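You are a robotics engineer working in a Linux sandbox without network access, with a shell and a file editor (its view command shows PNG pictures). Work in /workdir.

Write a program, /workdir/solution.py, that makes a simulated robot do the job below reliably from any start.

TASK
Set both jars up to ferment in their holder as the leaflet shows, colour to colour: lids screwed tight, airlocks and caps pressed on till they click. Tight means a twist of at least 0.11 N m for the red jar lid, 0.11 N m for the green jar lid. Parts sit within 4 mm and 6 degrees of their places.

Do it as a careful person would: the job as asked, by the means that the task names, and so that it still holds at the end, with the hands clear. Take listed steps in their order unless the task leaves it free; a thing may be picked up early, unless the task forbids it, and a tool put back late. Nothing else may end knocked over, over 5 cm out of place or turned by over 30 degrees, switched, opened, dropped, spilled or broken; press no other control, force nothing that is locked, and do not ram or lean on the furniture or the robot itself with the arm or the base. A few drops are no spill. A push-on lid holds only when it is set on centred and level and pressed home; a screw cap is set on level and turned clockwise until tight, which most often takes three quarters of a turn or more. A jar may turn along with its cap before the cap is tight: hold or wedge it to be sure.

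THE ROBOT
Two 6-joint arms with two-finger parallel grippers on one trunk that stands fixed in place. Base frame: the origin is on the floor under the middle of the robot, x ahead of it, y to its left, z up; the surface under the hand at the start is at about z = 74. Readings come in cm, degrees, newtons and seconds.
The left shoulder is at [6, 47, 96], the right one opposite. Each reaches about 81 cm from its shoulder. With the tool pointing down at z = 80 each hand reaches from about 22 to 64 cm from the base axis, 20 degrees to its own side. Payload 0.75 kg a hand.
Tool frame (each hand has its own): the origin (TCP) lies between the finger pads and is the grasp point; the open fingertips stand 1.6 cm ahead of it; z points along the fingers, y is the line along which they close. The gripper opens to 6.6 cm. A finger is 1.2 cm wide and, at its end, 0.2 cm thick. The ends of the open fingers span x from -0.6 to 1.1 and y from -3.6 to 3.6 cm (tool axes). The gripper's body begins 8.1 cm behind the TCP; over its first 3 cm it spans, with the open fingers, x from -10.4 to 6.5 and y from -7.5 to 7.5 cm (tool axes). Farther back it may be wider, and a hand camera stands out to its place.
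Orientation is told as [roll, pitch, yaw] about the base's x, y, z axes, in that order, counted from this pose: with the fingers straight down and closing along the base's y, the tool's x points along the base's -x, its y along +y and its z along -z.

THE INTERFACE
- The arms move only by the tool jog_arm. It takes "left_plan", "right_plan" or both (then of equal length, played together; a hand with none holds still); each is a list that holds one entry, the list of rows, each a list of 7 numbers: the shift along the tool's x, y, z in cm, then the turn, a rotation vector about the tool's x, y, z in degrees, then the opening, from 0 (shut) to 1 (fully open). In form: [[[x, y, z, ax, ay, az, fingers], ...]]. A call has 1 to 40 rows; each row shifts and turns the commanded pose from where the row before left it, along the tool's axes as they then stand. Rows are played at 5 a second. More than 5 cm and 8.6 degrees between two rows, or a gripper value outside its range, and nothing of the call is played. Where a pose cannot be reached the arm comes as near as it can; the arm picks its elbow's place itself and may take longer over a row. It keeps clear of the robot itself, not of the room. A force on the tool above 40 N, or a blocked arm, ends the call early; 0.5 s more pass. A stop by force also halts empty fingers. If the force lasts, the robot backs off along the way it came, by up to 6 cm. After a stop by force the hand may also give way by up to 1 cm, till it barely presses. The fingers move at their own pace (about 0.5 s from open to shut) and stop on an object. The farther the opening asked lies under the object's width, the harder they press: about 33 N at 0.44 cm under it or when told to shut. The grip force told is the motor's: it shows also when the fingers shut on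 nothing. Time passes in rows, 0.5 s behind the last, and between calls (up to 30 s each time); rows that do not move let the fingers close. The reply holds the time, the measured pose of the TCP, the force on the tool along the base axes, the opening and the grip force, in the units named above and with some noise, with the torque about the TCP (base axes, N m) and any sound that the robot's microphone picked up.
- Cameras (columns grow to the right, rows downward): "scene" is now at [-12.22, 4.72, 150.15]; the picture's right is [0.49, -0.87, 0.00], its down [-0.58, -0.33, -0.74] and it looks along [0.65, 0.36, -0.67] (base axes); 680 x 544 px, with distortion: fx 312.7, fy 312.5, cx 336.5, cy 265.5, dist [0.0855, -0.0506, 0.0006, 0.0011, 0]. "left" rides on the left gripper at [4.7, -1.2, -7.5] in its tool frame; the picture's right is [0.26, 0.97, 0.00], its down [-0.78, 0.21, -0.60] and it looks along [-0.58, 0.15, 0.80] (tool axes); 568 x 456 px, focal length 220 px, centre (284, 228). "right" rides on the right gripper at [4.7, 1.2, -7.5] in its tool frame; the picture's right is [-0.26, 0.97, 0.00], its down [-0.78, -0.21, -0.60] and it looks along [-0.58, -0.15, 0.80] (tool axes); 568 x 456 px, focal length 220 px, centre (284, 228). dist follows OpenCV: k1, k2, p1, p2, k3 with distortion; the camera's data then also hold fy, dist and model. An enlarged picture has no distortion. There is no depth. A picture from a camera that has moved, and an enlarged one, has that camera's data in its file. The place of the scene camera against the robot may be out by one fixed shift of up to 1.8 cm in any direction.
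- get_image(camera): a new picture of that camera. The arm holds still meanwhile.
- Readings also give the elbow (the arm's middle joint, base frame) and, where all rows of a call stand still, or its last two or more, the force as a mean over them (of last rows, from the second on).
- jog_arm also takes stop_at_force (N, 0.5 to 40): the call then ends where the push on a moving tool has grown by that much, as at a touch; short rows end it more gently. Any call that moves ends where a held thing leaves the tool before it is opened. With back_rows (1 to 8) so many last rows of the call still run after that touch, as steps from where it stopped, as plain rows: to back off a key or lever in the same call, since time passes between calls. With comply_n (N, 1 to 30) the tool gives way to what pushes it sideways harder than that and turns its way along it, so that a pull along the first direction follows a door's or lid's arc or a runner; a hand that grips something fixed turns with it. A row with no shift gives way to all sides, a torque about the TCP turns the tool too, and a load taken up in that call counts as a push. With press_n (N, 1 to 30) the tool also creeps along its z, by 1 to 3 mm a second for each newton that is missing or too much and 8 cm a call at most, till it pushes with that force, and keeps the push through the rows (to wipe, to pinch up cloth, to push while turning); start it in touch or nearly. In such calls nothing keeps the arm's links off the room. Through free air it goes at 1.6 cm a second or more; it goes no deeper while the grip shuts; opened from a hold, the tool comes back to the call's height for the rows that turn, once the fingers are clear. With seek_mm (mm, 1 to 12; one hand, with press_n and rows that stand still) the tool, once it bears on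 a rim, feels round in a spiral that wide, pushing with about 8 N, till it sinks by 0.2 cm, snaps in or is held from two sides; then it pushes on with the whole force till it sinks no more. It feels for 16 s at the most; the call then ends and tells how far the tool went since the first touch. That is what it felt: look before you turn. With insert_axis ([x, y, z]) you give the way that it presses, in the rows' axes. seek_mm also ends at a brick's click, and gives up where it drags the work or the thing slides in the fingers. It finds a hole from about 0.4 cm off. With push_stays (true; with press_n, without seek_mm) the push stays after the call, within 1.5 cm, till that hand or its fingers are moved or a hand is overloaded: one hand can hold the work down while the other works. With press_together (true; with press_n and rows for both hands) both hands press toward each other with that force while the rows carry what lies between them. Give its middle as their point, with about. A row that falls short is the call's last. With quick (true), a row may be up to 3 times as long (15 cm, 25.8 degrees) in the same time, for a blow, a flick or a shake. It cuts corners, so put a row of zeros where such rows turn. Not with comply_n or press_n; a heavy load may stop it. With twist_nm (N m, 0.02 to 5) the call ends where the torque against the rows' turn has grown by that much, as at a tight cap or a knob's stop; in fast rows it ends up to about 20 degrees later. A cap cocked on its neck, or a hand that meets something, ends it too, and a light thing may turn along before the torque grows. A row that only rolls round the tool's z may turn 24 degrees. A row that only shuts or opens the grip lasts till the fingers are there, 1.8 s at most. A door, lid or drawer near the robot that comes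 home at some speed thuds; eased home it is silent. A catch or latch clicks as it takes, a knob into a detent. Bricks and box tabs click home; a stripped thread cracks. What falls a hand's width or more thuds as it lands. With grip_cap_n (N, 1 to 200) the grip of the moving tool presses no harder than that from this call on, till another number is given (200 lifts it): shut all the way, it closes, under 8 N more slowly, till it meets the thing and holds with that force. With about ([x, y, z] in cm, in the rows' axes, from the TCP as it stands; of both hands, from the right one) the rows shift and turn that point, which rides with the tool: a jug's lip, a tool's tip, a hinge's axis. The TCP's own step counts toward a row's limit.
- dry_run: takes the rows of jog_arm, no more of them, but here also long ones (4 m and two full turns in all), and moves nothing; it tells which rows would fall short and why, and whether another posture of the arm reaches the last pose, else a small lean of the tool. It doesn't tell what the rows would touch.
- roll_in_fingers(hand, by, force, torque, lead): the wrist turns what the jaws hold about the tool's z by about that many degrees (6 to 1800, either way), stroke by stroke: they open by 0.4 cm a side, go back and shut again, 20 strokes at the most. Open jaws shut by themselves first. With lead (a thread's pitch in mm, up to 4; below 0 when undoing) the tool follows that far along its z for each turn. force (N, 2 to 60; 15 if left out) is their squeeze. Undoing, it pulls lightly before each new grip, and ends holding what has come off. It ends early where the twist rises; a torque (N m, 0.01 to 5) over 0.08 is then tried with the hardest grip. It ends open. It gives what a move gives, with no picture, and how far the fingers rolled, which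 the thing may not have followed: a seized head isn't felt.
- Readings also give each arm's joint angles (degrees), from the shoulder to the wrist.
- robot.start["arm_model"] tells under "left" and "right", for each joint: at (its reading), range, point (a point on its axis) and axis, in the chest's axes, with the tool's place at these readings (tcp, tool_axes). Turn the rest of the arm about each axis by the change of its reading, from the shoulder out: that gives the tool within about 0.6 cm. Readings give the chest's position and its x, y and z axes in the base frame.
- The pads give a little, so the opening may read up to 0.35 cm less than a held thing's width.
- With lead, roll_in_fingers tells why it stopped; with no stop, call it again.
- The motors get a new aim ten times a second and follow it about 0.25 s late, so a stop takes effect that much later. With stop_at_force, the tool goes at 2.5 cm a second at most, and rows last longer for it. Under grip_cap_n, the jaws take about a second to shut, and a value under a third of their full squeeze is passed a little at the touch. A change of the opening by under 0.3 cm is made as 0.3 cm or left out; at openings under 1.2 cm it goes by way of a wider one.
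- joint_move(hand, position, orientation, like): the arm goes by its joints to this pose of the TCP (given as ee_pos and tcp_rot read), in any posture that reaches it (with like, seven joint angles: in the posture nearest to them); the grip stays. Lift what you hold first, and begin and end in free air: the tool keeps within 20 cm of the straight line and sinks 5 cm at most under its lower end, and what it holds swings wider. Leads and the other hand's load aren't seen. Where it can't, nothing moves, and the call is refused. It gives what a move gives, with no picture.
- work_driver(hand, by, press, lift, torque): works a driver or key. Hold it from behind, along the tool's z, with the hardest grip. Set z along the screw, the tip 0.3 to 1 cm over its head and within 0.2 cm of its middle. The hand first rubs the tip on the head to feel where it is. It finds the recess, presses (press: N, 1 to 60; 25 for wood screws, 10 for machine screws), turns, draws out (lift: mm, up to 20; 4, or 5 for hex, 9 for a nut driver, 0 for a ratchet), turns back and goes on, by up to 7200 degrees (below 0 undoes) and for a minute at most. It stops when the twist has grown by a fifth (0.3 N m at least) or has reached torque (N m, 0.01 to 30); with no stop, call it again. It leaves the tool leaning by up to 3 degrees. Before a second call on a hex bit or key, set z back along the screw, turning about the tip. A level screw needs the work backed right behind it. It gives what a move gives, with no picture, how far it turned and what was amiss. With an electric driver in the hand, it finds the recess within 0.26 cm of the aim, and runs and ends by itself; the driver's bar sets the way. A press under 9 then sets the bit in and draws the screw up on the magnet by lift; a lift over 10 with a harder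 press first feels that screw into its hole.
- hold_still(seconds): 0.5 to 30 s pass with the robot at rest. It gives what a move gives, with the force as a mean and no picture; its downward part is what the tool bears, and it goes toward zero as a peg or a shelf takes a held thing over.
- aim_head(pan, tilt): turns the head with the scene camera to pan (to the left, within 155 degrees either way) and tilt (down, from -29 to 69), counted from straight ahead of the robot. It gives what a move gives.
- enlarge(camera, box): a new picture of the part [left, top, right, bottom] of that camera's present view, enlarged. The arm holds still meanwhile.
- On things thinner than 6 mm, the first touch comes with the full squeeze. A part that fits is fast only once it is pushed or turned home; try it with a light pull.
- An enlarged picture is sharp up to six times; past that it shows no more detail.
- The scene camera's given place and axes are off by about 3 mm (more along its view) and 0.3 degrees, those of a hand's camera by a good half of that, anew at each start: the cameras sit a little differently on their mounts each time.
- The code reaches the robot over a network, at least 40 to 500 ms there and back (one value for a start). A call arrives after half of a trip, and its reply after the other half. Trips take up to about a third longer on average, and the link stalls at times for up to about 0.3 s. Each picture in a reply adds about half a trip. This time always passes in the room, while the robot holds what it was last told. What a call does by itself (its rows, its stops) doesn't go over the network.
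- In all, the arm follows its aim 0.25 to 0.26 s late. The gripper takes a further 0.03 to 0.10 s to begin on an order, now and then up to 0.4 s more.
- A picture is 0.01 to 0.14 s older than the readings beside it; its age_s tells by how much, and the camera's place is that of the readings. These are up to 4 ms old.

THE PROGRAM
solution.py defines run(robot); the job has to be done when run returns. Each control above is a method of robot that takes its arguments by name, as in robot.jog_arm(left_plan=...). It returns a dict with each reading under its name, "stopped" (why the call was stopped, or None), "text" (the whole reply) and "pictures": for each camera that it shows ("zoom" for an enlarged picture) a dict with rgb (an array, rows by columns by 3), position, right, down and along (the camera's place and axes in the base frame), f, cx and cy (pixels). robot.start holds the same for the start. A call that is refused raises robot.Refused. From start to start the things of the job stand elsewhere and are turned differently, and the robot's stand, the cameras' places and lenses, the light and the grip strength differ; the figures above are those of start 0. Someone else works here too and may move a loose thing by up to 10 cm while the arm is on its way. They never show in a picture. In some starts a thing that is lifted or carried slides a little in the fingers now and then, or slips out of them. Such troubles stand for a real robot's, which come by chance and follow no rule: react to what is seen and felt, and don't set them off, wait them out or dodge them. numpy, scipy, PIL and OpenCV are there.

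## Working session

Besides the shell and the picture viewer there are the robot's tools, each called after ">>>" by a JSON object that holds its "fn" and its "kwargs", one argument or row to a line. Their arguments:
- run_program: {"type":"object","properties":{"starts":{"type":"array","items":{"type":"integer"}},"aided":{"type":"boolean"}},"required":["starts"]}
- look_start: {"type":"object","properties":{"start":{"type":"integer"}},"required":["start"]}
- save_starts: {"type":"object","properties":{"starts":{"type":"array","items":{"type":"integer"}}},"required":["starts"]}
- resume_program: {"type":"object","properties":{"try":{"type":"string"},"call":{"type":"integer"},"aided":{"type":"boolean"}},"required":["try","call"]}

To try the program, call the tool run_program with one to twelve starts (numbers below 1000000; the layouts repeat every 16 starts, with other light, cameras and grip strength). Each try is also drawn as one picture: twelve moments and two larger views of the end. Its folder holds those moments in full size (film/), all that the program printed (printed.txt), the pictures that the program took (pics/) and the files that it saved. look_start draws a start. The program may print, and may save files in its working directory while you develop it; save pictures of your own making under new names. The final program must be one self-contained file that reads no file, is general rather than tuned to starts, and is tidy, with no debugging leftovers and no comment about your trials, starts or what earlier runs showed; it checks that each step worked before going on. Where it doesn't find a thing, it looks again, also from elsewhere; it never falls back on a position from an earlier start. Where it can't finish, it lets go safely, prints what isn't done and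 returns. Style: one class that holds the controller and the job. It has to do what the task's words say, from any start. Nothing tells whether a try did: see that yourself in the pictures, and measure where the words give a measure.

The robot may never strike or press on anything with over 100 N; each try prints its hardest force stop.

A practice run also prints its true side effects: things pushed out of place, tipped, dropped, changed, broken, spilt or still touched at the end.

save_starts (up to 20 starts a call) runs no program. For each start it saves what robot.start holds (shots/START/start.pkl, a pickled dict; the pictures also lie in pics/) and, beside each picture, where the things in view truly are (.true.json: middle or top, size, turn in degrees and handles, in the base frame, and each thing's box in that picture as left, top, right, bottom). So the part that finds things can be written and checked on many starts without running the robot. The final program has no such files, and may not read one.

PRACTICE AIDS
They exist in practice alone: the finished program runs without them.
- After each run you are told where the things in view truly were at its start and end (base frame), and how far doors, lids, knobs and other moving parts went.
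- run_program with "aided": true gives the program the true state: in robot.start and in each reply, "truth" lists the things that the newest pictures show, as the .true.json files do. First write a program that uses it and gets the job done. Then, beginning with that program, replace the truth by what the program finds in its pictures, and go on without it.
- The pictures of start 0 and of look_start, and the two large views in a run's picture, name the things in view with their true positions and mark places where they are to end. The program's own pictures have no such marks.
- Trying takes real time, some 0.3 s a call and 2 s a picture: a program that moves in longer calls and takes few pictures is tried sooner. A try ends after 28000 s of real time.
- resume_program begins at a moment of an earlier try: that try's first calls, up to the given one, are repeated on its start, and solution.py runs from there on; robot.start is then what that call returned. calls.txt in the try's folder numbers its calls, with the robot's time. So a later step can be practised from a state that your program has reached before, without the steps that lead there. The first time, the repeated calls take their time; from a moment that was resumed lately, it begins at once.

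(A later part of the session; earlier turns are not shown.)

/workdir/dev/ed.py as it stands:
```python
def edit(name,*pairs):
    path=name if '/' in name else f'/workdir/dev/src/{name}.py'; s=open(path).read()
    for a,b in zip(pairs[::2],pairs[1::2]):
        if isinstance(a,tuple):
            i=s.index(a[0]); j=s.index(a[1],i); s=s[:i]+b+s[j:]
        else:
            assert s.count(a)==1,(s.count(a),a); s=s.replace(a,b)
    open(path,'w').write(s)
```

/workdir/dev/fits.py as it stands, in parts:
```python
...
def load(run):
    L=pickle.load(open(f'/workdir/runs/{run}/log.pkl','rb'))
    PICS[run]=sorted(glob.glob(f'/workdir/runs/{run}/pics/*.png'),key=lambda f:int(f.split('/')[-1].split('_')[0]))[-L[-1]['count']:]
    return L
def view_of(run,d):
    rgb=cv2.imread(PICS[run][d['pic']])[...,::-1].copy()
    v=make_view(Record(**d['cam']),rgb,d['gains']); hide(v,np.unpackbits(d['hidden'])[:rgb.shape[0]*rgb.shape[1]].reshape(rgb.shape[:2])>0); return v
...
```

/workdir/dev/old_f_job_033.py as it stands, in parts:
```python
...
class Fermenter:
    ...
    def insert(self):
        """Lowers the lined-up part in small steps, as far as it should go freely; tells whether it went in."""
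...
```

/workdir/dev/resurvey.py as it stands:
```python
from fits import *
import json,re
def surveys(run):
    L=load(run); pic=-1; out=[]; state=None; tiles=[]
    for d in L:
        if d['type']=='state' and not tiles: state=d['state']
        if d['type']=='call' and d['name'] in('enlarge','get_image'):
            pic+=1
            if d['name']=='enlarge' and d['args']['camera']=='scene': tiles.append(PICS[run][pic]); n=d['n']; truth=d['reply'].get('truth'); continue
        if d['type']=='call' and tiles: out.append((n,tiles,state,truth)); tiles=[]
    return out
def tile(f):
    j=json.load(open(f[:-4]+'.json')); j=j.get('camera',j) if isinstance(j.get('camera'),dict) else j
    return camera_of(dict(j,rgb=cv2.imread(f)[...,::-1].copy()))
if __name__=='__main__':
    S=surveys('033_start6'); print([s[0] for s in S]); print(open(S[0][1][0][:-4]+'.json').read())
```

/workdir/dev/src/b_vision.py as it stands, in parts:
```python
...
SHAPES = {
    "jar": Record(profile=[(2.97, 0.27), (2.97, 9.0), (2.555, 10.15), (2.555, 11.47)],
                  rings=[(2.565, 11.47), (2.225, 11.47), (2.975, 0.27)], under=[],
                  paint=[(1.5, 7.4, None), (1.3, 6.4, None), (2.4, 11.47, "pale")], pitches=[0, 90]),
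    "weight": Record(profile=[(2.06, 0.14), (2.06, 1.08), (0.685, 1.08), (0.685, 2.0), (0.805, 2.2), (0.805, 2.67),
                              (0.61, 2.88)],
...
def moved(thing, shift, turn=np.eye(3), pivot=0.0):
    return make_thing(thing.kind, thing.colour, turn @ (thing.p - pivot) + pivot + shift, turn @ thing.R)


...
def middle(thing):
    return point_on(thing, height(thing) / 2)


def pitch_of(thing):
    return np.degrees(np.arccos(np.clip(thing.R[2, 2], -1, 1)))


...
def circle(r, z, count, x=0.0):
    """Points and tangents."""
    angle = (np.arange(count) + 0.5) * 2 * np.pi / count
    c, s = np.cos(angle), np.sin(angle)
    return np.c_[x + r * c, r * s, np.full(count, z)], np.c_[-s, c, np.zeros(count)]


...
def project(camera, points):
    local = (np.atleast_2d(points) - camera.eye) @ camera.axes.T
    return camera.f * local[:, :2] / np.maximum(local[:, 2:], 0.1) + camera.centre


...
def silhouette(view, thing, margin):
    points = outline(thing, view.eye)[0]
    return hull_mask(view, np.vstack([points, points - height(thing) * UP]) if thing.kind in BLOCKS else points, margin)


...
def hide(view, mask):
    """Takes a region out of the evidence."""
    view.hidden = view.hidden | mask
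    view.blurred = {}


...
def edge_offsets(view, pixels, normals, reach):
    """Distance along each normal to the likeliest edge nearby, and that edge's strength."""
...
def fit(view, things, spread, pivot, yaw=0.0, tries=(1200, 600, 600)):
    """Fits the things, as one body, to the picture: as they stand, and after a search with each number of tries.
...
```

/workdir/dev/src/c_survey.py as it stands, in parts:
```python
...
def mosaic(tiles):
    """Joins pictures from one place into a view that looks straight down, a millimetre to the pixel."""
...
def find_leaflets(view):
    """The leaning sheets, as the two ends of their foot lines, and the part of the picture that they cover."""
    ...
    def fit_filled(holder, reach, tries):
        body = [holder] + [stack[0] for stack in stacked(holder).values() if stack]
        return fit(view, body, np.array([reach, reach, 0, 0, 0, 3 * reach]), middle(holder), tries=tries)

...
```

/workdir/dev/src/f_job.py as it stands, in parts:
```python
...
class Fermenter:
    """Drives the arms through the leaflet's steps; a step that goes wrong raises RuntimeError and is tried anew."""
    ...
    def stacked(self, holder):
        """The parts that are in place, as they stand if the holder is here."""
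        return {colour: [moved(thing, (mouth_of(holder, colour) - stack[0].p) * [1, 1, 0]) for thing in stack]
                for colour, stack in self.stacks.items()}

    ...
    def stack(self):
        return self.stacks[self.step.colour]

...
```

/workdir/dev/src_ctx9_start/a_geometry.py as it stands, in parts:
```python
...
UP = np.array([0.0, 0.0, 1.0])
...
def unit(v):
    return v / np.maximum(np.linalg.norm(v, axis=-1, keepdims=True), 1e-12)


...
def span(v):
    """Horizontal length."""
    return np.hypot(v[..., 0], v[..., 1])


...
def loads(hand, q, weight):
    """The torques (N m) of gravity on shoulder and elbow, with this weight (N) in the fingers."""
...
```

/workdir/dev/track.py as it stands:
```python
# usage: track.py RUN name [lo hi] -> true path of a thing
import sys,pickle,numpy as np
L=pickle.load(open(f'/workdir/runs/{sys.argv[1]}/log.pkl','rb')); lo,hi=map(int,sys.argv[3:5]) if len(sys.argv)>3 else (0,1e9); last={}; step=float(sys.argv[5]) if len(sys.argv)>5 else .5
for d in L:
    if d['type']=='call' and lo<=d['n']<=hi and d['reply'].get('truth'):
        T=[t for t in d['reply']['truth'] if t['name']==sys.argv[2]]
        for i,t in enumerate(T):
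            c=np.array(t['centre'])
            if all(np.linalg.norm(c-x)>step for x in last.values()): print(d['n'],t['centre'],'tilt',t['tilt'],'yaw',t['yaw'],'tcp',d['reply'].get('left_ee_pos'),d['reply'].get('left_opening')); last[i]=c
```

```bash
cd /workdir; sed -n 351,700p dev/src/f_job.py
```

```text
            self.find(arm, part)
        p, R = aim_at(grasp, part)
        self.slide(arm, p + 0.3 * back, R, learn=0.5)
        self.slide(arm, p, R, step=0.4, learn=0.3)
        note("grasp error", self.pose(arm)[0] - p, "force", self.reading[arm.name + "_ft_force"])
        p, R = self.pose(arm)
        arm.held, arm.hold = moved(part, -p @ R, R.T), grasp.hold
        arm.held.p[1] = 0.0
        self.command(arm, [arm.aim])
        note("width", self.reading[arm.name + "_opening"])

    def pick(self, part, grasp):
        self.use(grasp.arm)
        self.take_hold(part, grasp)
        self.forget(part)
        self.draw_in(grasp.arm, part)
        self.shift(grasp.arm, 3 * UP)

    def draw_in(self, arm, part):
        """Slides a held part nearer over the table if it is too heavy to be lifted so far out."""
        q = self.joints(arm)
        excess = loads(arm.name, q, weight_of(part))[0] - MOST_HEAVE
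        if excess > 0:
            ways = [-(2 + 5.5 * excess) * heading(q[0] + angle) / heading(angle)[0] for angle in (0, -20, 20, -40, 40)]
            way = max(ways, key=lambda way: min(room_to(self.world, part.p + UP + np.outer([0.5, 1], way)), radius(part) + 1))
            self.shift(arm, way, step=0.4)

    def put_down(self, plan):
        """Sets the held part on the table at the plan's spot."""
        arm, spot = plan.release.arm, plan.spot
        p, R = grasp_pose(actual_hold(arm), spot, plan.release.turn)
        self.travel(arm, joints_for(arm, p + 2.5 * UP, R))
        self.slide(arm, p - 0.1 * UP, R, step=0.4)
        self.let_go(arm, arm.hold.opening)
        if round(pitch_of(spot)) in SLANTS[1:]:
            spot = resting(spot.kind, spot.colour, middle(spot))
        self.loose.append(spot)
        self.world.things.append(spot)
        self.shift(arm, stand_off(spot.kind, R))
        self.find(arm, spot)

    def let_go(self, arm, opening):
        with suppress(RuntimeError):
            self.move(arm, [self.joints(arm)])
        self.set_fingers(arm, opening)

    def ferry(self, part, plan):
        self.pick(part, plan.grasp)
        self.put_down(plan)

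    def set_upright(self, part):
        """Turns a fallen part over; how it then lies has to be seen anew."""
        plan = plan_righting(self.arms, self.world, part)
        if plan.cost == np.inf:
            raise RuntimeError(f"neither hand can set the {name_of(part)} upright")
        note("righting", plan.grasp.arm.name, plan.grasp.hold.tilt, "cost %.1f" % plan.cost, "pitch %.0f" % pitch_of(plan.spot), plan.spot.p)
        self.ferry(part, plan)
        raise RuntimeError(f"the {name_of(part)} had fallen over")

    def clear_ahead(self):
        """Moves those parts out of the holder's way that no hand could take once it is being filled."""
        near = [part for part in self.loose if span(part.p - self.holder.p) < 25 and not has_fallen(part)]
        for part in [part for part in near if part.kind != "jar"]:
            stacks = [stack_up_to(self.holder, colour, part.kind) for colour in FILLING]
            gone = list(PARTS)[:list(PARTS).index(part.kind)]
            later = with_things(self.world, sum(stacks, [t for t in self.world.things if t.kind not in gone]))
            hindrance = cheapest(ferry_grasps(self.arms, later, part)).cost
            note(name_of(part), "later costs %.1f" % hindrance)
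            if hindrance > 8:
                grasps = ferry_grasps(self.arms, self.world, part)
                seatings = plan_seatings(self.left, later, part, stacks[0][-1].p + PARTS[part.kind].seated * UP, stacks[0] + [self.holder])
                plan = plan_ferry(self.left, with_things(self.world, sum(stacks, self.world.things)), part, grasps, seatings)
                if plan.cost < np.inf and plan.grasp.cost < hindrance - 3:
                    self.ferry(part, plan)

    def fetch(self):
        """Takes the step's part, by way of a handier place if need be, in a hold in which it can be seated."""
        arm, step, colour = self.left, self.step, own_colour(self.step.kind, self.step.colour)
        parts = [part for part in self.loose if (part.kind, part.colour) == (step.kind, colour)]
        parts = [part for part in parts if not has_fallen(part)] or parts or self.scout(step.kind, colour)
        for part in parts:
            if step.attempts > 1 or has_fallen(part):
                self.inspect(part)
            if has_fallen(part):
                self.set_upright(part)
        seatings = plan_seatings(arm, self.world, parts[0], self.mouth(), self.stack() + [self.holder], step.tried)
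        if not seatings:
            raise RuntimeError(f"the arm cannot bring the {step.kind} to the {step.colour} jar")
        plan, part = min(((plan_direct(arm, self.world, part, seatings), part) for part in parts),
                         key=lambda option: option[0].cost)
        if plan.cost > seatings[0].cost + 7:
            detour = plan_ferry(arm, self.world, part, ferry_grasps(self.arms, self.world, part), seatings)
            if detour.cost < plan.cost:
                self.ferry(part, detour)
                plan, part = plan_direct(arm, self.world, detour.spot, seatings), detour.spot
        if plan.cost == np.inf:
            raise RuntimeError(f"neither hand can get at the {name_of(part)}")
        note("tilt", plan.seating.hold.tilt, "cost %.1f" % plan.cost)
        step.seating = plan.seating
        self.pick(part, plan.grasp)

    # ---- seating

    def hover(self):
        """The pose that has the held part upright on its line over the mouth, both in sight of the hand camera."""
        over = make_thing(self.step.kind, None, self.mouth() + PARTS[self.step.kind].gap * (UP + self.step.slant))
        return grasp_pose(actual_hold(self.left), over, self.step.seating.turn)

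    def run_up(self):
        """Brings the held part to its line, every big joint going the way in which it is to go on from there.

        The line slants so that shoulder and elbow can steer the part to either side of it without turning back.
        """
        arm, step = self.left, self.step
        q = joints_for(arm, *self.hover())
        by_shoulder, by_elbow = descents(arm.name, q)
        slope = np.clip((by_shoulder + by_elbow) / 2, -0.22, 0.12)
        step.slant, step.across = -slope * heading(q[0]), heading(q[0] + 90)
        for _ in range(4):
            p, R = self.hover()
            self.slide(arm, p - 0.15 * step.across - wrist_motion(arm.name, q) @ RUN_UP, R)
            self.slide(arm, p - 0.15 * step.across, R, step=0.4, learn=0.4)
            self.measure()
            lean, miss, arm.side = np.degrees(span(self.pose(arm)[1] @ arm.held.R[:, 2])), self.miss(), 1
            steer = slope + miss @ heading(q[0]) / max(-miss[2] - 0.3, 0.3)
            note("miss", miss, "radial %.2f across %.2f" % (miss @ heading(q[0]), miss @ step.across), "lean %.1f" % lean, "steer %.2f in %.2f %.2f" % (steer, by_elbow, by_shoulder))
            if lean < 1.5 and span(miss) < 0.7 and miss[2] < -1 and by_elbow + 0.04 < steer < by_shoulder - 0.04:
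                return

    def lower(self, depth):
        """Brings the held part down its line in small steps, to this depth or till it meets something."""
        play, behind, free = PARTS[self.step.kind].play, 0.0, self.reading["left_ft_force"][2]
        for _ in range(40):
            miss = self.miss()
            drop = np.clip(depth - miss[2], 0, 0.15 if abs(miss[2]) < 0.5 else 0.3)
            at_rim, push = -0.15 < miss[2] < 0.45, self.reading["left_ft_force"][2] - free
            met = behind > (0.2 if push > 4.5 else 0.2 + 2 * play if at_rim else 0.7)
            if abs(miss @ self.step.across) > 0.55 * play and -0.8 < miss[2] < -0.15:
                drop = 0.0
            elif drop < 0.07 or met or miss[2] > -0.15 and span(miss) > 0.35:
                return
            most = 0.12 if miss[2] < -0.15 else 0.06
            steer = np.clip(0.6 * miss, -most, most) - self.step.slant * np.clip(-miss[2], 0, drop)
            self.creep(self.left, np.r_[steer[:2], -drop])
            behind = max(0.0, behind + 0.85 * drop - (self.depth() - miss[2]))
            note("  sink" if depth > 0 else "  creep", self.miss(), "behind %.2f" % behind, self.reading["left_ft_force"])

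    def line_up(self):
        """Brings the held part close over its mouth; tells whether it is well in line."""
        play = PARTS[self.step.kind].play
        self.run_up()
        for _ in range(4):
            self.lower(-0.45)
            self.measure(close=True)
            miss = self.miss()
            across = miss @ self.step.across
            note("close miss", miss, "across %.2f" % across)
            if span(miss - across * self.step.across) > play + 0.05 or miss[2] > -0.15:
                return span(miss) < play
            if abs(across) < 0.7 * play and miss[2] > -0.8:
                return True
        return False

    def seat(self):
        """Puts the held part into its mouth, aiming a little differently each time that it catches on the rim."""
        arm, step, reach = self.left, self.step, PARTS[self.step.kind].reach
        p, R = self.hover()
        self.travel(arm, joints_for(arm, p + 1.5 * UP, R), self.stack() + [self.holder])
        step.tried.append(arm.hold.tilt)
        nudges = list(NUDGES)
        for _ in range(12):
            step.nudge, self.clicked = nudges[0] * heading(step.seating.turn), False
            if self.line_up():
                self.lower(reach)
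                if self.depth() > reach - 0.3:
                    return self.enter()
                nudges.append(nudges.pop(0))
            self.shift(arm, (max(self.depth(), 0) + 0.6) * UP, step=0.4)
        raise RuntimeError(f"the {name_of(arm.held)} does not go in")

    def screw(self):
        """Turns the lid clockwise, stroke by stroke, pressing on it so that the jar stays put."""
        arm, step, (first, last) = self.left, self.step, self.step.seating.arc
        if not arm.held:
            self.take_hold(self.stack()[-1], Record(arm=arm, hold=step.seating.hold, turn=step.seating.turn, aside=0))
        hold, turn = actual_hold(arm), step.seating.turn
        foot = self.mouth() + (step.nudge - self.miss()) * [1, 1, 0] - PARTS["lid"].reach * UP

        def arc(start, end):
            lid = make_thing("lid", None, foot - min(step.turned / 900, 0.6) * UP)
            turns = between(start, end, int(abs(end - start) / 6) + 1)
            return [joints_for(arm, *grasp_pose(hold, lid, at)) for at in turns]

        for _ in range(int(1200 / (first - last)) + 1):
            self.move(arm, arc(turn, last), push=np.interp(step.turned, [400, 430, 700, 900], [5, 12, 12, 15]))
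            twist = self.reading["left_torque"][2]
            step.twists += [twist] * int(step.turned < 300)
            step.turned += turn - last
            note("turned %.0f depth %.2f" % (step.turned, self.depth()), self.reading["left_torque"], self.reading["left_ft_force"], self.reading["left_opening"])
            step.tight = step.turned > 590 and twist - np.median(step.twists) > 2 * TIGHT
            if step.tight:
                return
            self.let_go(arm, FULL_OPENING)
            self.move(arm, arc(last, first))
            arm.held, turn = hold.held, first
            self.command(arm, [arm.aim])
        raise RuntimeError(f"the {step.colour} lid does not come tight")

    def press(self, most, give):
        """Pushes straight down, harder and harder, until there is a click or the tool has sunk by give."""
        arm, (start, R) = self.left, self.pose(self.left)
        aim = start
        for push in np.arange(3, most + 1, 2.5):
            p = self.pose(arm)[0]
            if self.clicked or start[2] - p[2] > give or self.reading["left_ft_force"][2] > 35:
                return
            aim = np.r_[(aim + 0.6 * (start - p))[:2], p[2] - 0.1]
            self.slide(arm, aim, R, push=push)
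            note("push", push, self.pose(arm)[0] - start, self.reading["left_ft_force"])

    def look_from_above(self):
        """Takes the empty hand over the part put in last and checks it; returns the pose that touches its top."""
        arm, part = self.left, self.stack()[-1]
        top = point_on(part, height(part))
        seatings = plan_seatings(arm, self.world, make_thing("cap", None, top), top, self.stack() + [self.holder])
        if not seatings:
            raise RuntimeError(f"the arm cannot get over the {name_of(part)}")
        R = tool_axes(seatings[0].turn, seatings[0].hold.tilt)
        self.set_fingers(arm, FULL_OPENING)
        self.travel(arm, joints_for(arm, top - R @ FINGERTIP + stand_off("cap", R), R))
        return point_on(self.check(), height(part)) - R @ FINGERTIP, R

    def press_from_above(self):
        """Presses the part home with a fingertip on either side of its top: harder than a grip on it can."""
        arm, (p, R) = self.left, self.look_from_above()
        self.set_fingers(arm, RIM_OPENING)
        self.slide(arm, p + 1.2 * UP, R, learn=0.5)
        self.slide(arm, p + 0.2 * UP, R, step=0.3)
        note("press error", self.pose(arm)[0] - p)
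        self.press(26, 1.3)
        self.let_go(arm, RIM_OPENING)
        self.shift(arm, 1.2 * UP)
        self.set_fingers(arm, FULL_OPENING)
        self.slide(arm, p + stand_off("cap", R), R)

    def withdraw(self):
        """Lets go of the part that is in, and draws back to where the hand camera sees it."""
        arm, kind = self.left, PARTS[self.step.kind]
        self.let_go(arm, min(kind.width + kind.release, FULL_OPENING))
        self.shift(arm, 2.5 * UP, step=0.6)
        self.set_fingers(arm, FULL_OPENING)
        self.shift(arm, stand_off(self.step.kind, self.pose(arm)[1]) - 1.5 * UP)

    # ---- the job

    def install(self):
        """Does what is left to do of the step."""
        arm, step = self.left, self.step
        step.attempts += 1
        if step.seating and not self.is_in() and self.is_lost():
            part = self.enter()
            try:
                self.look_from_above()
            except RuntimeError:
                self.forget(part)
        if not self.is_in():
            self.fetch()
            self.seat()
        if step.kind == "lid" and not step.tight:
            self.screw()
        if arm.held:
            if step.kind in CLICKING:
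                self.press(18, PARTS[step.kind].seated - self.depth() + 0.2)
            self.withdraw()
        if step.kind in CLICKING and not self.clicked:
            self.press_from_above()
        self.check()
        if step.kind in CLICKING and not self.clicked:
            raise RuntimeError(f"the {step.colour} {step.kind} does not click")
        self.done.append((step.kind, step.colour))

    def free_hands(self):
        """Opens the fingers that have lost their part, or that hold one which is in."""
        for arm in self.arms.values():
            if arm.held and arm is self.left and self.step and self.is_in():
                self.withdraw()
            elif arm.held and not self.grips(arm):
                self.set_fingers(arm, arm.hold.opening)
                self.shift(arm, 3 * UP)

    def take_stock(self):
        """Maps the table anew and sets down what the hands still hold."""
        self.survey()
        self.troubled = False
        for arm in self.arms.values():
            if arm.held:
                plan = plan_release(arm, self.world, actual_hold(arm))
                if plan.cost == np.inf:
                    raise RuntimeError(f"there is no room for the {name_of(arm.held)}")
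                self.put_down(plan)

    def prepare(self):
        with suppress(RuntimeError):
            self.use(self.arms["right"])
        self.use(self.left)
        self.clear_ahead()

    def stand_clear(self):
        for arm in self.arms.values():
            self.park(arm)

    def persist(self, action):
        """Tries an action, afresh after each trouble; tells whether it got done."""
        for _ in range(ATTEMPTS):
            try:
                if self.troubled:
                    self.take_stock()
                action()
                return True
            except (RuntimeError, self.robot.Refused) as trouble:
                print("Trouble:", trouble)
                note("TROUBLE", trouble)
                self.troubled = True
                with suppress(RuntimeError, self.robot.Refused):
                    self.free_hands()
        return False

    def run(self):
        for arm in self.arms.values():
            if arm.aim is None:
                self.take_over(arm)
        if self.done or self.persist(self.prepare):
            colours = sorted(FILLING, key=lambda colour: -span(mouth_of(self.holder, colour) - SHOULDER["left"]))
            for kind in PARTS:
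                for colour in [colour for colour in colours if (kind, colour) not in self.done]:
                    self.step = Record(kind=kind, colour=colour, seating=None, nudge=0.0, slant=0.0, tried=[], attempts=0)
                    if not self.persist(self.install):
                        colours.remove(colour)
        self.persist(self.stand_clear)
        undone = [f"{kind} ({colour})" for kind in PARTS for colour in FILLING if (kind, colour) not in self.done]
        print("Not done: " + ", ".join(undone) if undone else "Both jars are set up.")


def run(robot):
    Fermenter(robot).run()
```

```bash
cd /workdir/dev; cat t_holder.py; cat build.py; cat x5.py; cat debug.py; cat poses.py
```

```text
from resurvey import *
ims=[]
for a in sys.argv[1:]:
    run,n=a.split(':'); s=next(s for s in surveys(run) if s[0]>=int(n)); job=Record(**pickle.loads(s[2]))
    v=mosaic([tile(f) for f in s[1]]); v.eye=v.eye-job.world.sag*UP; hide(v,find_leaflets(v)[1]); h=job.world.holder
    body=[h]+[st[0] for st in Fermenter.stacked(job,h).values() if st]; r=fit(v,body,np.array([.5,.5,0,0,0,1.5]),middle(h),tries=[1200])
    print(a,s[0],'q%.2f'%r.quality,r.shift,h.p); im=overlay(v,r.things); c=np.clip(project(v,middle(h)+8*UP)[0].astype(int),[250,200],v.size-[250,200])
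    ims.append(label(cv2.resize(im[c[1]-200:c[1]+200,c[0]-250:c[0]+250][::-1,::-1],(568,456)),a))
show(ims,3)
# usage: build.py final | build.py [RUN CALL] [-x extra.py]
import sys,glob,pickle,base64,zlib,re
src=''.join(open(f).read() for f in sorted(glob.glob('/workdir/dev/src/*.py')))
a=sys.argv[1:]
if a[:1]==['final']:
    src=re.sub(r'\n *note\(.*\)(?=\n)','',src)
else:
    src+=open('/workdir/dev/debug.py').read()
    if '-x' in a: src+=open(a[a.index('-x')+1]).read(); a=a[:a.index('-x')]
    if a:
        L=pickle.load(open(f'/workdir/runs/{a[0]}/log.pkl','rb')); S=[d for d in L if d['type']=='state']
        print([(d['n'],)+d['step'] for d in S])
        d=[d for d in S if d['n']==int(a[1])][0]
        src+=f"\nSTATE=({d['n']},{base64.b64encode(zlib.compress(d['state']))!r})\n"
open('/workdir/solution.py','w').write(src); compile(src,'solution.py','exec')


# test: each part is overturned just before its step
ODD = {'weight': [127], 'lid': [180], 'cap': [180]}
def overturn(self, part, pitch):
    arm = self.left
    holds = [make_hold(part, t, None, 0.2 if part.kind in ("lid", "cap") else 1.0) for t in ((-42, -38, -33) if pitch > 100 else (40, 45, 48, -35))]
    grasp = cheapest([plan_grasp(arm, self.world, part, h) for h in holds])
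    if grasp.cost > 12: return trace('   TEST cannot overturn')
    rest = without(self.world, part); best = None
    for spots in free_places(rest, part, 90)[:10]:
        for spot in spots:
            spot = resting(part.kind, part.colour, middle(spot), min(pitch, 125), bearing(spot.R[:, 2]))
            p, R = grasp_pose(grasp.hold, spot, 0); lift = max(0.0, TABLE + 1 - (HAND_BODY @ R.T + p)[:, 2].min()); spot = moved(spot, lift * UP)
            r = plan_grasp(arm, rest, spot, grasp.hold)
            if best is None or r.cost < best[0].cost: best = r, spot
        if best[0].cost < 5: break
    if best[0].cost == np.inf: return trace('   TEST no place to overturn')
    self.pick(part, grasp); p, R = grasp_pose(actual_hold(arm), best[1], best[0].turn)
    self.travel(arm, joints_for(arm, p + 2.5 * UP, R)); self.slide(arm, p, R, step=0.4); self.let_go(arm, arm.hold.opening); self.shift(arm, 4 * UP)
    raise RuntimeError('TEST overturned ' + part.kind)
_fetch = Fermenter.fetch
def fetch(self):
    s = self.step
    if s.attempts == 1 and s.kind in ODD and not hasattr(s, 'tested'):
        s.tested = True
        parts = [p for p in self.loose if (p.kind, p.colour) == (s.kind, own_colour(s.kind, s.colour))]
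        if parts: overturn(self, min(parts, key=lambda p: span(p.p - SHOULDER['left'])), ODD[s.kind][0])
    return _fetch(self)
Fermenter.fetch = fetch


# ---- development only
import pickle, time, traceback, base64, zlib
np.set_printoptions(precision=2, suppress=True, linewidth=200)
LOG = []
STATE = None
TRACE = open('trace.txt', 'w')
def trace(*a): print(*a, file=TRACE, flush=True)


class Spy:
    def __init__(s, robot, n=0):
        s.r, s.start, s.Refused, s.n, s.pic, s.truth = robot, robot.start, robot.Refused, n, -1, robot.start.get('truth')
        s.t = robot.start.get('time_s', 0)

    def __getattr__(s, name):
        def call(**k):
            s.n += 1
            r = getattr(s.r, name)(**k)
            s.t = r.get('time_s', s.t)
            if r.get('pictures'): s.pic += 1
            if r.get('truth'): s.truth = r['truth']
            odd = [x for x in r['text'].split('\n') if x.strip() and ('out of reach' in x or not x.startswith(('time', 'left', 'right', 'chest', 'head ', 'truth')))]
            if name in ('jog_arm', 'hold_still', 'joint_move') and odd: trace(f'   [{s.n}]', odd)
            LOG.append(dict(type='call', n=s.n, name=name, args=k, reply={a: b for a, b in r.items() if a not in ('pictures', 'text')}, odd=odd))
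            return r
        return call


def snap(t): return Record(**{k: np.copy(v) if isinstance(v, np.ndarray) else v for k, v in vars(t).items()})


_fit = fit
def fit(view, things, spread, pivot, yaw=0.0, tries=(1200, 600, 600)):
    r = _fit(view, things, spread, pivot, yaw, tries)
    if hasattr(view, 'q'):
        LOG.append(dict(type='fit', n=SPY.n, pic=SPY.pic, cam={k: getattr(view, k) for k in ('eye', 'axes', 'f', 'centre', 'size', 'q')}, gains=view.gains,
                        hidden=np.packbits(view.hidden), things=[snap(t) for t in things], spread=spread, pivot=pivot, yaw=yaw, tries=tries,
                        out=[snap(t) for t in r.things], quality=r.quality, truth=SPY.truth))
        trace(f"   [{SPY.n}] fit {things[0].kind}x{len(things)} q{r.quality:.2f} shift {r.shift} turn {rotvec(r.turn).round(1)}")
    return r


_make_view = make_view
def make_view(camera, rgb, gains):
    v = _make_view(camera, rgb, gains); v.gains = gains
    return v


def note(*a): trace(f'   [{SPY.n}]', *a)


def traced(name):
    inner = getattr(Fermenter, name)
    def outer(self, *a, **k):
        if name == 'install':
            a2 = (self.step.kind, self.step.colour)
            if not self.step.seating: LOG.append(dict(type='state', n=SPY.n, step=a2, state=pickle.dumps({x: y for x, y in vars(self).items() if x not in ('robot', 'reading')})))
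        trace(f"[{SPY.n}] t{SPY.t:.0f} cpu{time.process_time():.0f} {name}", *[x if isinstance(x, str) else getattr(x, 'name', getattr(x, 'kind', '')) for x in (a2 if name == 'install' else a)])
        try:
            return inner(self, *a, **k)
        finally:
            if name == 'calibrate': trace('   errors', a[0].errors, 'gains', a[0].gains, 'bias', a[0].bias.ravel())
    setattr(Fermenter, name, outer)


for _n in ('survey', 'calibrate', 'install', 'pick', 'ferry', 'line_up', 'check', 'take_stock', 'free_hands', 'screw', 'press', 'press_from_above', 'put_down', 'scout', 'clear_ahead', 'inspect', 'set_upright'):
    if hasattr(Fermenter, _n): traced(_n)


def run(robot):
    global SPY
    SPY = Spy(robot, STATE[0] if STATE else 0)
    try:
        if STATE:
            job = Fermenter(SPY); vars(job).update(pickle.loads(zlib.decompress(base64.b64decode(STATE[1])))); job.robot = SPY
            job.reading = robot.start if 'left_ee_pos' in robot.start else robot.hold_still(seconds=0.5)
            SPY.n += 'left_ee_pos' not in robot.start
        else:
            job = Fermenter(SPY)
        job.run()
        SPY.hold_still(seconds=0.5); SPY.get_image(camera='scene')
        LOG.append(dict(type='end', arms=job.arms, world=job.world))
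    except Exception:
        traceback.print_exc(file=__import__('sys').stdout)
    finally:
        LOG.append(dict(type='pics', count=SPY.pic + 1))
        pickle.dump(LOG, open('log.pkl', 'wb'))


DROPS = {}   # step -> share of the way at which the test lets go
RANDOM = np.random.default_rng()
_spy_getattr = Spy.__getattr__
def _dropping(s, name):
    call = _spy_getattr(s, name)
    def maybe(**k):
        key = next((x for x in ('left_plan', 'right_plan') if x in k), None)
        if name == 'jog_arm' and vars(s).get('drop') is not None and len(k[key][0]) > 14 and k[key][0][0][6] == 0:
            rows = [list(r) for r in k[key][0]]; at = int(s.drop * len(rows)); s.drop = None
            rows = rows[:at + 4]
            for r in rows[at:]: r[6] = 1.0
            call(**{key: [rows]}); r = call(**{key: [[[0] * 7]]}); trace('   TEST DROP at', r[key[:-4] + 'ee_pos'])
            return dict(r, stopped='the held thing left the tool (test)')
        return call(**k)
    return maybe
Spy.__getattr__ = _dropping
# usage: poses.py RUN:CALL ... -> the best fit in each of the views of the inspection that ended at that call
from fits import *
ims=[]
for a in sys.argv[1:]:
    run,n=a.split(':'); n=int(n); F=[d for d in load(run) if d['type']=='fit' and d['n']==n and d['tries']==[1500]]
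    cams={}
    for d in F: cams.setdefault(tuple(d['cam']['q']),[]).append(d)
    for k,D in enumerate(cams.values()):
        d=dict(max(D,key=lambda d:d['quality'])); d['pic']-=len(cams)-1-k; v=view_of(run,d)
        ims.append(label(overlay(v,d['out']),f"{run[-2:]}:{n} {d['things'][0].kind} q{d['quality']:.2f} p{pitch_of(d['out'][0]):.0f}"))
show(ims,6)
```

```bash
cd /workdir/dev; cat resurvey.py; cat > t_holder2.py <<'E'
from resurvey import *
import glob,os
for run in sys.argv[1:]:
  for s in surveys(run)[1:]:
    if s[2] is None: continue
    job=Record(**pickle.loads(s[2]))
    if not job.world: continue
    v=mosaic([tile(f) for f in s[1]]); v.eye=v.eye-job.world.sag*UP; hide(v,find_leaflets(v)[1]); h=job.world.holder
    out=[]
    for off in (0,4):
        h2=moved(h,np.array([off*.7,off*.7,0])); st=Fermenter.stacked(job,h2); sp=np.array([.5,.5,0,0,0,1.5])
        a=fit(v,[h2]+[x[0] for x in st.values() if x],sp,middle(h2),tries=[1200])
        b=fit(v,[h2]+[t for x in st.values() for t in x if t.kind in('jar','lid','airlock')],sp,middle(h2),tries=[1200])
        w=Record(**vars(v))
        for t in sum(st.values(),[]): hide(w,silhouette(w,t,3))
        c=fit(w,[h2],sp,middle(h2),tries=[1200])
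        w=Record(**vars(v))
        for x in st.values():
            for t in x[2:]: hide(w,silhouette(w,t,3))
        d=fit(w,[h2]+[x[0] for x in st.values() if x],sp,middle(h2),tries=[1200])
        out.append(' '.join('%.2f(%.1f)'%(r.quality,span(r.shift)) for r in (a,b,c,d)))
    print(run,s[0],[len(x) for x in job.stacks.values()],' | '.join(out),flush=True)
E
time python3 t_holder2.py 042_start53 042_start55 2>&1 | tail -40
```

```text
from fits import *
import json,re
def surveys(run):
    L=load(run); pic=-1; out=[]; state=None; tiles=[]
    for d in L:
        if d['type']=='state' and not tiles: state=d['state']
        if d['type']=='call' and d['name'] in('enlarge','get_image'):
            pic+=1
            if d['name']=='enlarge' and d['args']['camera']=='scene': tiles.append(PICS[run][pic]); n=d['n']; truth=d['reply'].get('truth'); continue
        if d['type']=='call' and tiles: out.append((n,tiles,state,truth)); tiles=[]
    return out
def tile(f):
    j=json.load(open(f[:-4]+'.json')); j=j.get('camera',j) if isinstance(j.get('camera'),dict) else j
    return camera_of(dict(j,rgb=cv2.imread(f)[...,::-1].copy()))
if __name__=='__main__':
    S=surveys('033_start6'); print([s[0] for s in S]); print(open(S[0][1][0][:-4]+'.json').read())
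042_start53 529 [2, 3] 0.57(0.1) 0.64(0.1) 0.85(0.1) 0.68(0.1) | 0.19(0.3) 0.25(2.0) 0.35(0.9) 0.21(0.3)
042_start53 563 [2, 3] 0.57(0.1) 0.64(0.1) 0.85(0.1) 0.68(0.1) | 0.19(0.3) 0.26(2.0) 0.32(1.1) 0.21(0.4)
042_start53 843 [5, 5] 0.47(0.1) 0.61(0.2) 0.83(0.1) 0.66(0.1) | 0.34(1.7) 0.33(1.7) 0.38(0.8) 0.34(1.7)
042_start53 1103 [5, 5] 0.47(0.1) 0.61(0.1) 0.83(0.1) 0.67(0.1) | 0.33(1.7) 0.32(1.7) 0.49(0.9) 0.33(1.7)
042_start53 1365 [5, 5] 0.45(0.1) 0.59(0.0) 0.83(0.1) 0.64(0.1) | 0.31(1.7) 0.32(1.7) 0.43(0.9) 0.32(1.7)
042_start53 1373 [5, 5] 0.45(0.1) 0.59(0.0) 0.84(0.1) 0.65(0.1) | 0.33(1.7) 0.31(1.7) 0.39(0.7) 0.31(1.7)
042_start53 1381 [5, 5] 0.44(0.1) 0.59(0.0) 0.83(0.1) 0.65(0.1) | 0.32(1.8) 0.32(1.7) 0.39(0.8) 0.32(1.7)
042_start53 1628 [5, 5] 0.45(0.1) 0.58(0.1) 0.84(0.1) 0.65(0.1) | 0.31(1.7) 0.32(1.8) 0.36(0.7) 0.34(1.4)
042_start53 1636 [5, 5] 0.45(0.1) 0.58(0.1) 0.84(0.1) 0.65(0.1) | 0.33(1.8) 0.31(1.7) 0.35(0.8) 0.32(1.7)
042_start53 1887 [5, 5] 0.46(0.1) 0.58(0.1) 0.83(0.1) 0.65(0.1) | 0.32(1.7) 0.32(1.7) 0.37(0.7) 0.34(1.6)
042_start53 1921 [5, 5] 0.46(0.0) 0.59(0.1) 0.84(0.0) 0.64(0.0) | 0.34(1.8) 0.31(1.8) 0.46(0.9) 0.33(1.5)
042_start55 168 [1, 1] 0.78(0.1) 0.78(0.1) 0.90(0.0) 0.78(0.1) | 0.50(2.2) 0.50(2.2) 0.63(2.2) 0.50(2.2)
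042_start55 254 [2, 1] 0.73(0.0) 0.73(0.0) 0.90(0.1) 0.73(0.0) | 0.26(0.3) 0.26(0.3) 0.70(2.4) 0.26(0.3)
042_start55 329 [2, 2] 0.70(0.0) 0.70(0.0) 0.90(0.1) 0.70(0.0) | 0.23(0.1) 0.23(0.1) 0.63(2.2) 0.23(0.1)
042_start55 363 [2, 2] 0.70(0.0) 0.70(0.0) 0.90(0.1) 0.70(0.0) | 0.23(0.2) 0.23(0.2) 0.63(2.2) 0.23(0.2)
042_start55 468 [3, 2] 0.64(0.1) 0.67(0.1) 0.90(0.1) 0.69(0.1) | 0.46(2.1) 0.46(2.1) 0.42(1.1) 0.47(2.1)
042_start55 498 [3, 2] 0.64(0.1) 0.67(0.1) 0.90(0.1) 0.69(0.1) | 0.47(2.1) 0.46(2.1) 0.65(2.1) 0.47(2.1)
042_start55 791 [5, 5] 0.43(0.1) 0.52(0.1) 0.90(0.1) 0.68(0.1) | 0.28(0.8) 0.37(2.0) 0.60(2.1) 0.29(0.1)
042_start55 799 [5, 5] 0.43(0.1) 0.53(0.1) 0.90(0.1) 0.69(0.1) | 0.28(0.9) 0.37(2.0) 0.57(2.3) 0.28(0.2)
042_start55 807 [5, 5] 0.43(0.1) 0.53(0.1) 0.90(0.1) 0.69(0.1) | 0.28(0.8) 0.36(2.0) 0.57(2.2) 0.30(0.3)
042_start55 815 [5, 5] 0.43(0.1) 0.52(0.1) 0.90(0.1) 0.69(0.1) | 0.28(0.9) 0.36(2.0) 0.58(2.2) 0.28(0.3)
042_start55 823 [5, 5] 0.43(0.1) 0.53(0.1) 0.90(0.1) 0.69(0.1) | 0.29(0.8) 0.37(2.0) 0.60(2.1) 0.28(0.3)
042_start55 831 [5, 5] 0.43(0.1) 0.53(0.1) 0.90(0.1) 0.68(0.1) | 0.28(0.8) 0.37(2.0) 0.60(2.1) 0.28(0.1)
042_start55 839 [5, 5] 0.43(0.1) 0.53(0.1) 0.90(0.1) 0.68(0.1) | 0.28(0.8) 0.37(2.0) 0.59(2.1) 0.28(0.1)
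042_start55 847 [5, 5] 0.43(0.1) 0.53(0.1) 0.90(0.1) 0.69(0.1) | 0.28(0.8) 0.37(2.0) 0.66(2.4) 0.28(0.1)
042_start55 855 [5, 5] 0.43(0.1) 0.53(0.1) 0.90(0.1) 0.69(0.1) | 0.28(0.8) 0.36(2.0) 0.56(2.3) 0.29(0.1)
042_start55 863 [5, 5] 0.43(0.1) 0.52(0.1) 0.90(0.1) 0.69(0.1) | 0.29(0.8) 0.37(2.0) 0.60(2.1) 0.28(0.3)
042_start55 871 [5, 5] 0.43(0.1) 0.53(0.1) 0.90(0.1) 0.69(0.1) | 0.28(0.8) 0.36(2.0) 0.56(2.3) 0.29(0.1)
042_start55 879 [5, 5] 0.42(0.1) 0.53(0.1) 0.90(0.1) 0.69(0.1) | 0.28(0.8) 0.37(2.0) 0.57(2.3) 0.29(0.1)
042_start55 887 [5, 5] 0.43(0.1) 0.53(0.1) 0.90(0.1) 0.69(0.1) | 0.28(0.8) 0.36(2.0) 0.58(2.3) 0.29(0.2)
042_start55 895 [5, 5] 0.43(0.1) 0.53(0.1) 0.90(0.1) 0.69(0.1) | 0.29(0.8) 0.37(2.0) 0.57(2.3) 0.28(0.1)
042_start55 903 [5, 5] 0.42(0.1) 0.53(0.1) 0.90(0.1) 0.69(0.1) | 0.27(0.8) 0.36(2.0) 0.58(2.3) 0.29(0.3)
042_start55 911 [5, 5] 0.43(0.1) 0.53(0.1) 0.90(0.1) 0.68(0.1) | 0.27(0.2) 0.37(2.0) 0.58(2.3) 0.29(0.1)
042_start55 919 [5, 5] 0.43(0.1) 0.53(0.1) 0.90(0.1) 0.69(0.1) | 0.28(0.8) 0.36(2.0) 0.57(2.3) 0.28(0.3)
042_start55 927 [5, 5] 0.43(0.1) 0.53(0.1) 0.90(0.1) 0.69(0.1) | 0.28(0.8) 0.37(2.0) 0.59(2.2) 0.28(0.1)
042_start55 935 [5, 5] 0.43(0.1) 0.53(0.1) 0.90(0.1) 0.69(0.1) | 0.28(0.8) 0.37(2.0) 0.58(2.3) 0.28(0.1)
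042_start55 943 [5, 5] 0.43(0.1) 0.53(0.1) 0.90(0.1) 0.69(0.1) | 0.28(0.8) 0.36(2.0) 0.56(2.3) 0.29(0.1)
042_start55 951 [5, 5] 0.43(0.1) 0.53(0.1) 0.90(0.1) 0.68(0.1) | 0.28(0.8) 0.37(2.0) 0.61(2.1) 0.28(0.1)
042_start55 959 [5, 5] 0.43(0.1) 0.53(0.1) 0.89(0.1) 0.69(0.1) | 0.28(0.8) 0.37(2.0) 0.56(2.3) 0.28(0.2)
042_start55 967 [5, 5] 0.43(0.1) 0.53(0.1) 0.90(0.1) 0.69(0.1) | 0.28(0.8) 0.37(2.0) 0.57(2.3) 0.28(0.1)
real	1m22.211s
user	2m17.651s
sys	0m2.994s
```

```bash
cd /workdir/dev; python3 - <<'E'
import sys; sys.path.insert(0,'/workdir/dev')
from ed import edit
edit('c_survey','''        body = [holder] + [stack[0] for stack in stacked(holder).values() if stack]
        return fit(view, body, np.array([reach, reach, 0, 0, 0, 3 * reach]), middle(holder), tries=tries)
''','''        stacks, below_lids = stacked(holder).values(), Record(**vars(view))
        for thing in [thing for stack in stacks for thing in stack[2:]]:
            hide(below_lids, silhouette(view, thing, 3))
        body = [holder] + [stack[0] for stack in stacks if stack]
        return fit(below_lids, body, np.array([reach, reach, 0, 0, 0, 3 * reach]), middle(holder), tries=tries)
''','''        results += [fit_filled(earlier.holder, 5, [9000] * 4)] if earlier else []
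''','''        results += [fit_filled(fit_filled(earlier.holder, 5, [9000] * 4).thing, 0.5, [1200])] if earlier else []
''')
E
grep -n "pose q\|inspect\|TROUBLE\|righting" ../runs/042_start53/trace.txt | sed -n 1,60p; python3 poses.py 042_start53:852 042_start53:1112 042_start53:1390
```

```text
124:   [166] TROUBLE TEST overturned weight
131:[176] t333 cpu26 inspect weight
207:   [185] pose q0.93 pitch 0 [52.97 13.1  75.37]
208:[185] t360 cpu29 inspect weight
284:   [194] pose q0.90 pitch 0 [52.33 21.5  75.35]
326:   [250] TROUBLE TEST overturned weight
333:[260] t487 cpu39 inspect weight
409:   [269] pose q0.85 pitch 127 [49.1  26.88 75.37]
411:   [269] righting left -79 cost 5.3 pitch 40 [49.46 27.8  75.22]
419:   [284] TROUBLE the weight had fallen over
425:[293] t555 cpu48 inspect weight
501:   [302] pose q0.91 pitch 0 [50.66 27.79 75.36]
544:   [359] TROUBLE TEST overturned lid
551:[369] t685 cpu58 inspect lid
594:   [378] pose q0.88 pitch 180 [49.03 32.94 75.4 ]
596:   [378] righting left 138 cost 15.7 pitch 55 [49.   28.18 79.82]
604:   [393] TROUBLE the green lid is not where it was
611:[402] t776 cpu96 inspect lid
654:   [411] pose q0.87 pitch 0 [48.94 30.73 75.36]
658:   [415] TROUBLE the green lid is not where it was
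665:[424] t815 cpu102 inspect lid
708:   [433] pose q0.85 pitch 0 [44.87 34.3  75.34]
754:   [519] TROUBLE TEST overturned lid
761:[529] t1027 cpu112 inspect lid
804:   [538] pose q0.88 pitch 180 [49.59 32.21 75.45]
806:   [538] righting left 138 cost 15.7 pitch 55 [49.   28.18 79.82]
814:   [554] TROUBLE the red lid is not where it was
821:[563] t1119 cpu151 inspect lid
864:   [572] pose q0.83 pitch 0 [48.77 30.53 75.35]
1055:   [833] TROUBLE TEST overturned cap
1062:[843] t1648 cpu176 inspect cap
1105:   [852] pose q0.93 pitch 0 [48.81 29.52 74.64]
1374:   [1094] TROUBLE the green cap does not go in
1382:[1110] t1988 cpu191 inspect cap
1411:   [1116] pose q0.96 pitch 0 [49.15 27.04 74.64]
1672:   [1356] TROUBLE the green cap does not go in
1676:   [1365] TROUBLE the holder is not to be seen
1680:   [1373] TROUBLE the holder is not to be seen
1688:[1389] t2325 cpu210 inspect cap
1717:   [1395] pose q0.95 pitch 0 [49.13 27.   74.65]
1962:   [1619] TROUBLE the green cap does not go in
1966:   [1628] TROUBLE the holder is not to be seen
1974:[1643] t2637 cpu228 inspect cap
2003:   [1649] pose q0.95 pitch 0 [49.12 26.97 74.64]
2254:   [1878] TROUBLE the green cap does not go in
2266:   [1911] TROUBLE TEST overturned cap
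2273:[1921] t3019 cpu257 inspect cap
2316:   [1930] pose q0.91 pitch 0 [48.57 41.91 74.71]
```

```bash
cd /workdir/dev; python3 poses.py 042_start53:852 042_start53:1116 042_start53:1930; sed -n 1062,1106p ../runs/042_start53/trace.txt | grep -v "fit cap" ; sed -n 1063,1104p ../runs/042_start53/trace.txt | awk '{print $4}' | tr '\n' ' '; python3 track.py 042_start53 "green cap" 820 860 10 2>&1 | tail
```

```text
[843] t1648 cpu176 inspect cap
   [852] pose q0.93 pitch 0 [48.81 29.52 74.64]
   [852] tilt 25 cost 0.4
q0.89 q0.96 q0.93 q0.58 q0.52 q0.58 q0.59 q0.52 q0.52 q0.48 q0.54 q0.48 q0.46 q0.53 q0.50 q0.50 q0.51 q0.54 q0.54 q0.58 q0.59 q0.53 q0.51 q0.56 q0.49 q0.51 q0.52 q0.45 q0.52 q0.53 q0.51 q0.53 q0.56 q0.50 q0.48 q0.52 q0.56 q0.55 q0.55 q0.80 q0.88 q0.80 
```

View /workdir/pics/a.png

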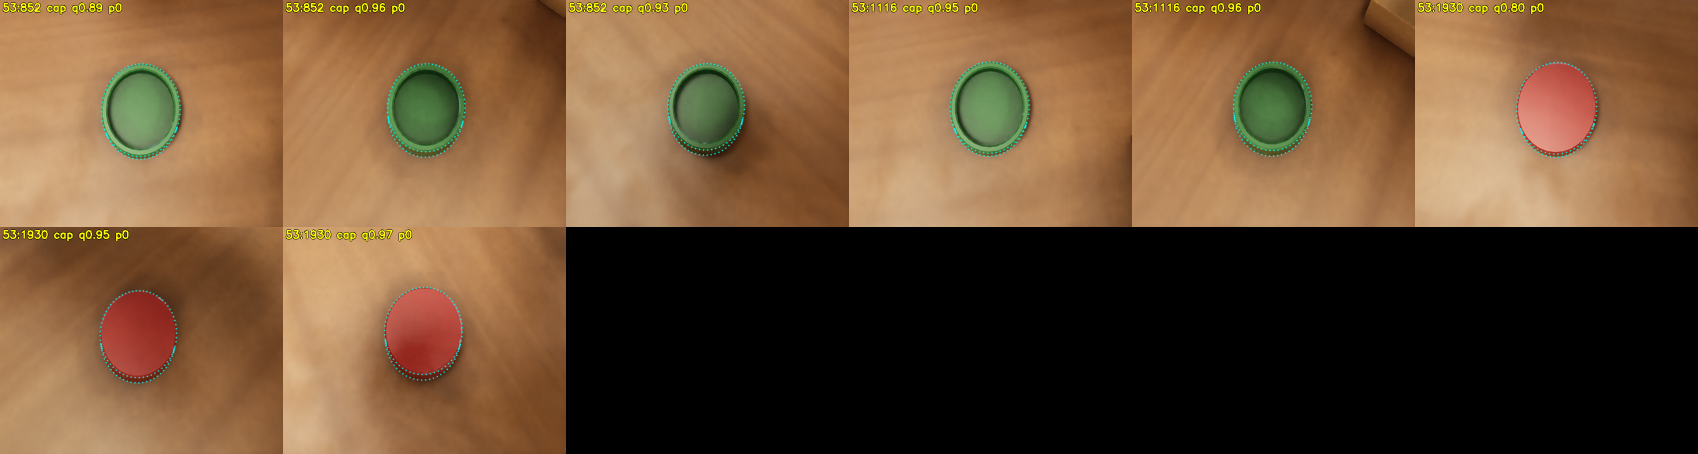

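```bash
cd /workdir/dev; cat fits.py | head -60; cat > t_under.py <<'E'
from fits import *
import glob,os
def under(view,thing):
    r,z=SHAPES[thing.kind].under[0]
    pts,tan=circle(r,z,48); pts=pts@thing.R.T+thing.p; tan=tan@thing.R.T
    px=project(view,pts); nrm=unit(project(view,pts+0.01*tan)-px)[:,::-1]*[1,-1]
    off,st=edge_offsets(view,px,nrm,0.08*view.f/np.linalg.norm(thing.p-view.eye))
    return np.median(st), np.mean(st>0.05)
for run in sys.argv[1:]:
    L=load(run); ns=sorted({d['n'] for d in L if d['type']=='fit' and d['tries']==[1500]})
    for n in ns:
        F=[d for d in L if d['type']=='fit' and d['n']==n and d['tries']==[1500]]
        kind=F[0]['things'][0].kind
        if kind not in('cap','lid','float'): continue
        cams={}
        for d in F: cams.setdefault(tuple(d['cam']['q']),[]).append(d)
        row=[]
        for k,D in enumerate(cams.values()):
            up=[d for d in D if pitch_of(d['things'][0])<5][0]; dn=dict([d for d in D if pitch_of(d['things'][0])>175][0]); dn['pic']-=len(cams)-1-k; v=view_of(run,dn)
            row.append('%.2f/%.2f u%.2f,%.2f'%(up['quality'],dn['quality'],*under(v,dn['out'][0])))
        c=middle(F[0]['things'][0]); T=[t for t in (F[0]['truth'] or []) if kind in t['name'] and 'jar lid' not in t['name'] or kind=='lid' and 'lid' in t['name']]
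        t=min(T,key=lambda t:span(np.array(t.get('middle',t.get('top')))-c),default={})
        print(run,n,kind,' | '.join(row),{k:v for k,v in t.items() if k not in('box','size','handles','name')},flush=True)
E
python3 t_under.py $(cd ../runs; ls -d 041_* 042_*) 2>&1 | cut -c1-250
```

```text
# usage: fits.py RUN 'filter on d,i' cols  -> overlays of logged fits
import sys,pickle,glob; sys.path.insert(0,'/workdir/dev')
from util import sheet
exec(''.join(open(f).read() for f in sorted(glob.glob('/workdir/dev/src/*.py'))))
np.set_printoptions(precision=2,suppress=True,linewidth=200)
PICS={}
def note(*a): print("    ",*a)
def load(run):
    L=pickle.load(open(f'/workdir/runs/{run}/log.pkl','rb'))
    PICS[run]=sorted(glob.glob(f'/workdir/runs/{run}/pics/*.png'),key=lambda f:int(f.split('/')[-1].split('_')[0]))[-L[-1]['count']:]
    return L
def view_of(run,d):
    rgb=cv2.imread(PICS[run][d['pic']])[...,::-1].copy()
    v=make_view(Record(**d['cam']),rgb,d['gains']); hide(v,np.unpackbits(d['hidden'])[:rgb.shape[0]*rgb.shape[1]].reshape(rgb.shape[:2])>0); return v
def overlay(v,things,im=None,col=(0,255,255),scale=1):
    if im is None:
        im=v.rgb.copy(); im[v.hidden]=im[v.hidden]*.6+[0,0,60]
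        if scale>1: im=cv2.resize(im,None,fx=scale,fy=scale,interpolation=cv2.INTER_CUBIC)
    for t in things:
        for u in project(v,outline(t,v.eye)[0]):
            if abs(u).max()<5000: cv2.circle(im,tuple(int(round(x*16)) for x in (u+.5)*scale-.5),14,col,-1,cv2.LINE_AA,4)
    return im
def label(im,s):
    im=im[::-1,::-1].copy(); cv2.putText(im,s,(5,22),0,.7,(0,0,0),4); cv2.putText(im,s,(5,22),0,.7,(255,255,0),2); return im
def show(ims,c):
    w=min(ims[0].shape[1],1700//c); sheet(ims,c,size=(w,w*456//568))
if __name__=='__main__':
    run=sys.argv[1]; P={}
    for i,d in enumerate(x for x in load(run) if x['type']=='fit'):
        n=d['n']; k=d['things'][0].kind
        if eval(sys.argv[2]): P.setdefault(d['pic'],[]).append(d)
    ims=[]
    for pic,D in P.items():
        v=view_of(run,D[0]); im=None
        for d,col in zip(D,[(0,255,255),(255,0,255),(255,255,0),(0,0,255)]*3): im=overlay(v,d['out'],im,col)
        ims.append(label(im,f"{D[0]['n']} "+' '.join(f"{d['things'][0].kind}{d['quality']:.2f}" for d in D)))
    show(ims,int(sys.argv[3]) if len(sys.argv)>3 else 4)
Traceback (most recent call last):
  File "/workdir/dev/t_under.py", line 22, in <module>
    t=min(T,key=lambda t:span(np.array(t.get('middle',t.get('top')))-c),default={})
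  File "/workdir/dev/t_under.py", line 22, in <lambda>
    t=min(T,key=lambda t:span(np.array(t.get('middle',t.get('top')))-c),default={})
                              ~~~~~~~~~~~~~~~~~~~~~~~~~~~~~~~~~~~~~~^~
TypeError: unsupported operand type(s) for -: 'NoneType' and 'float'
```

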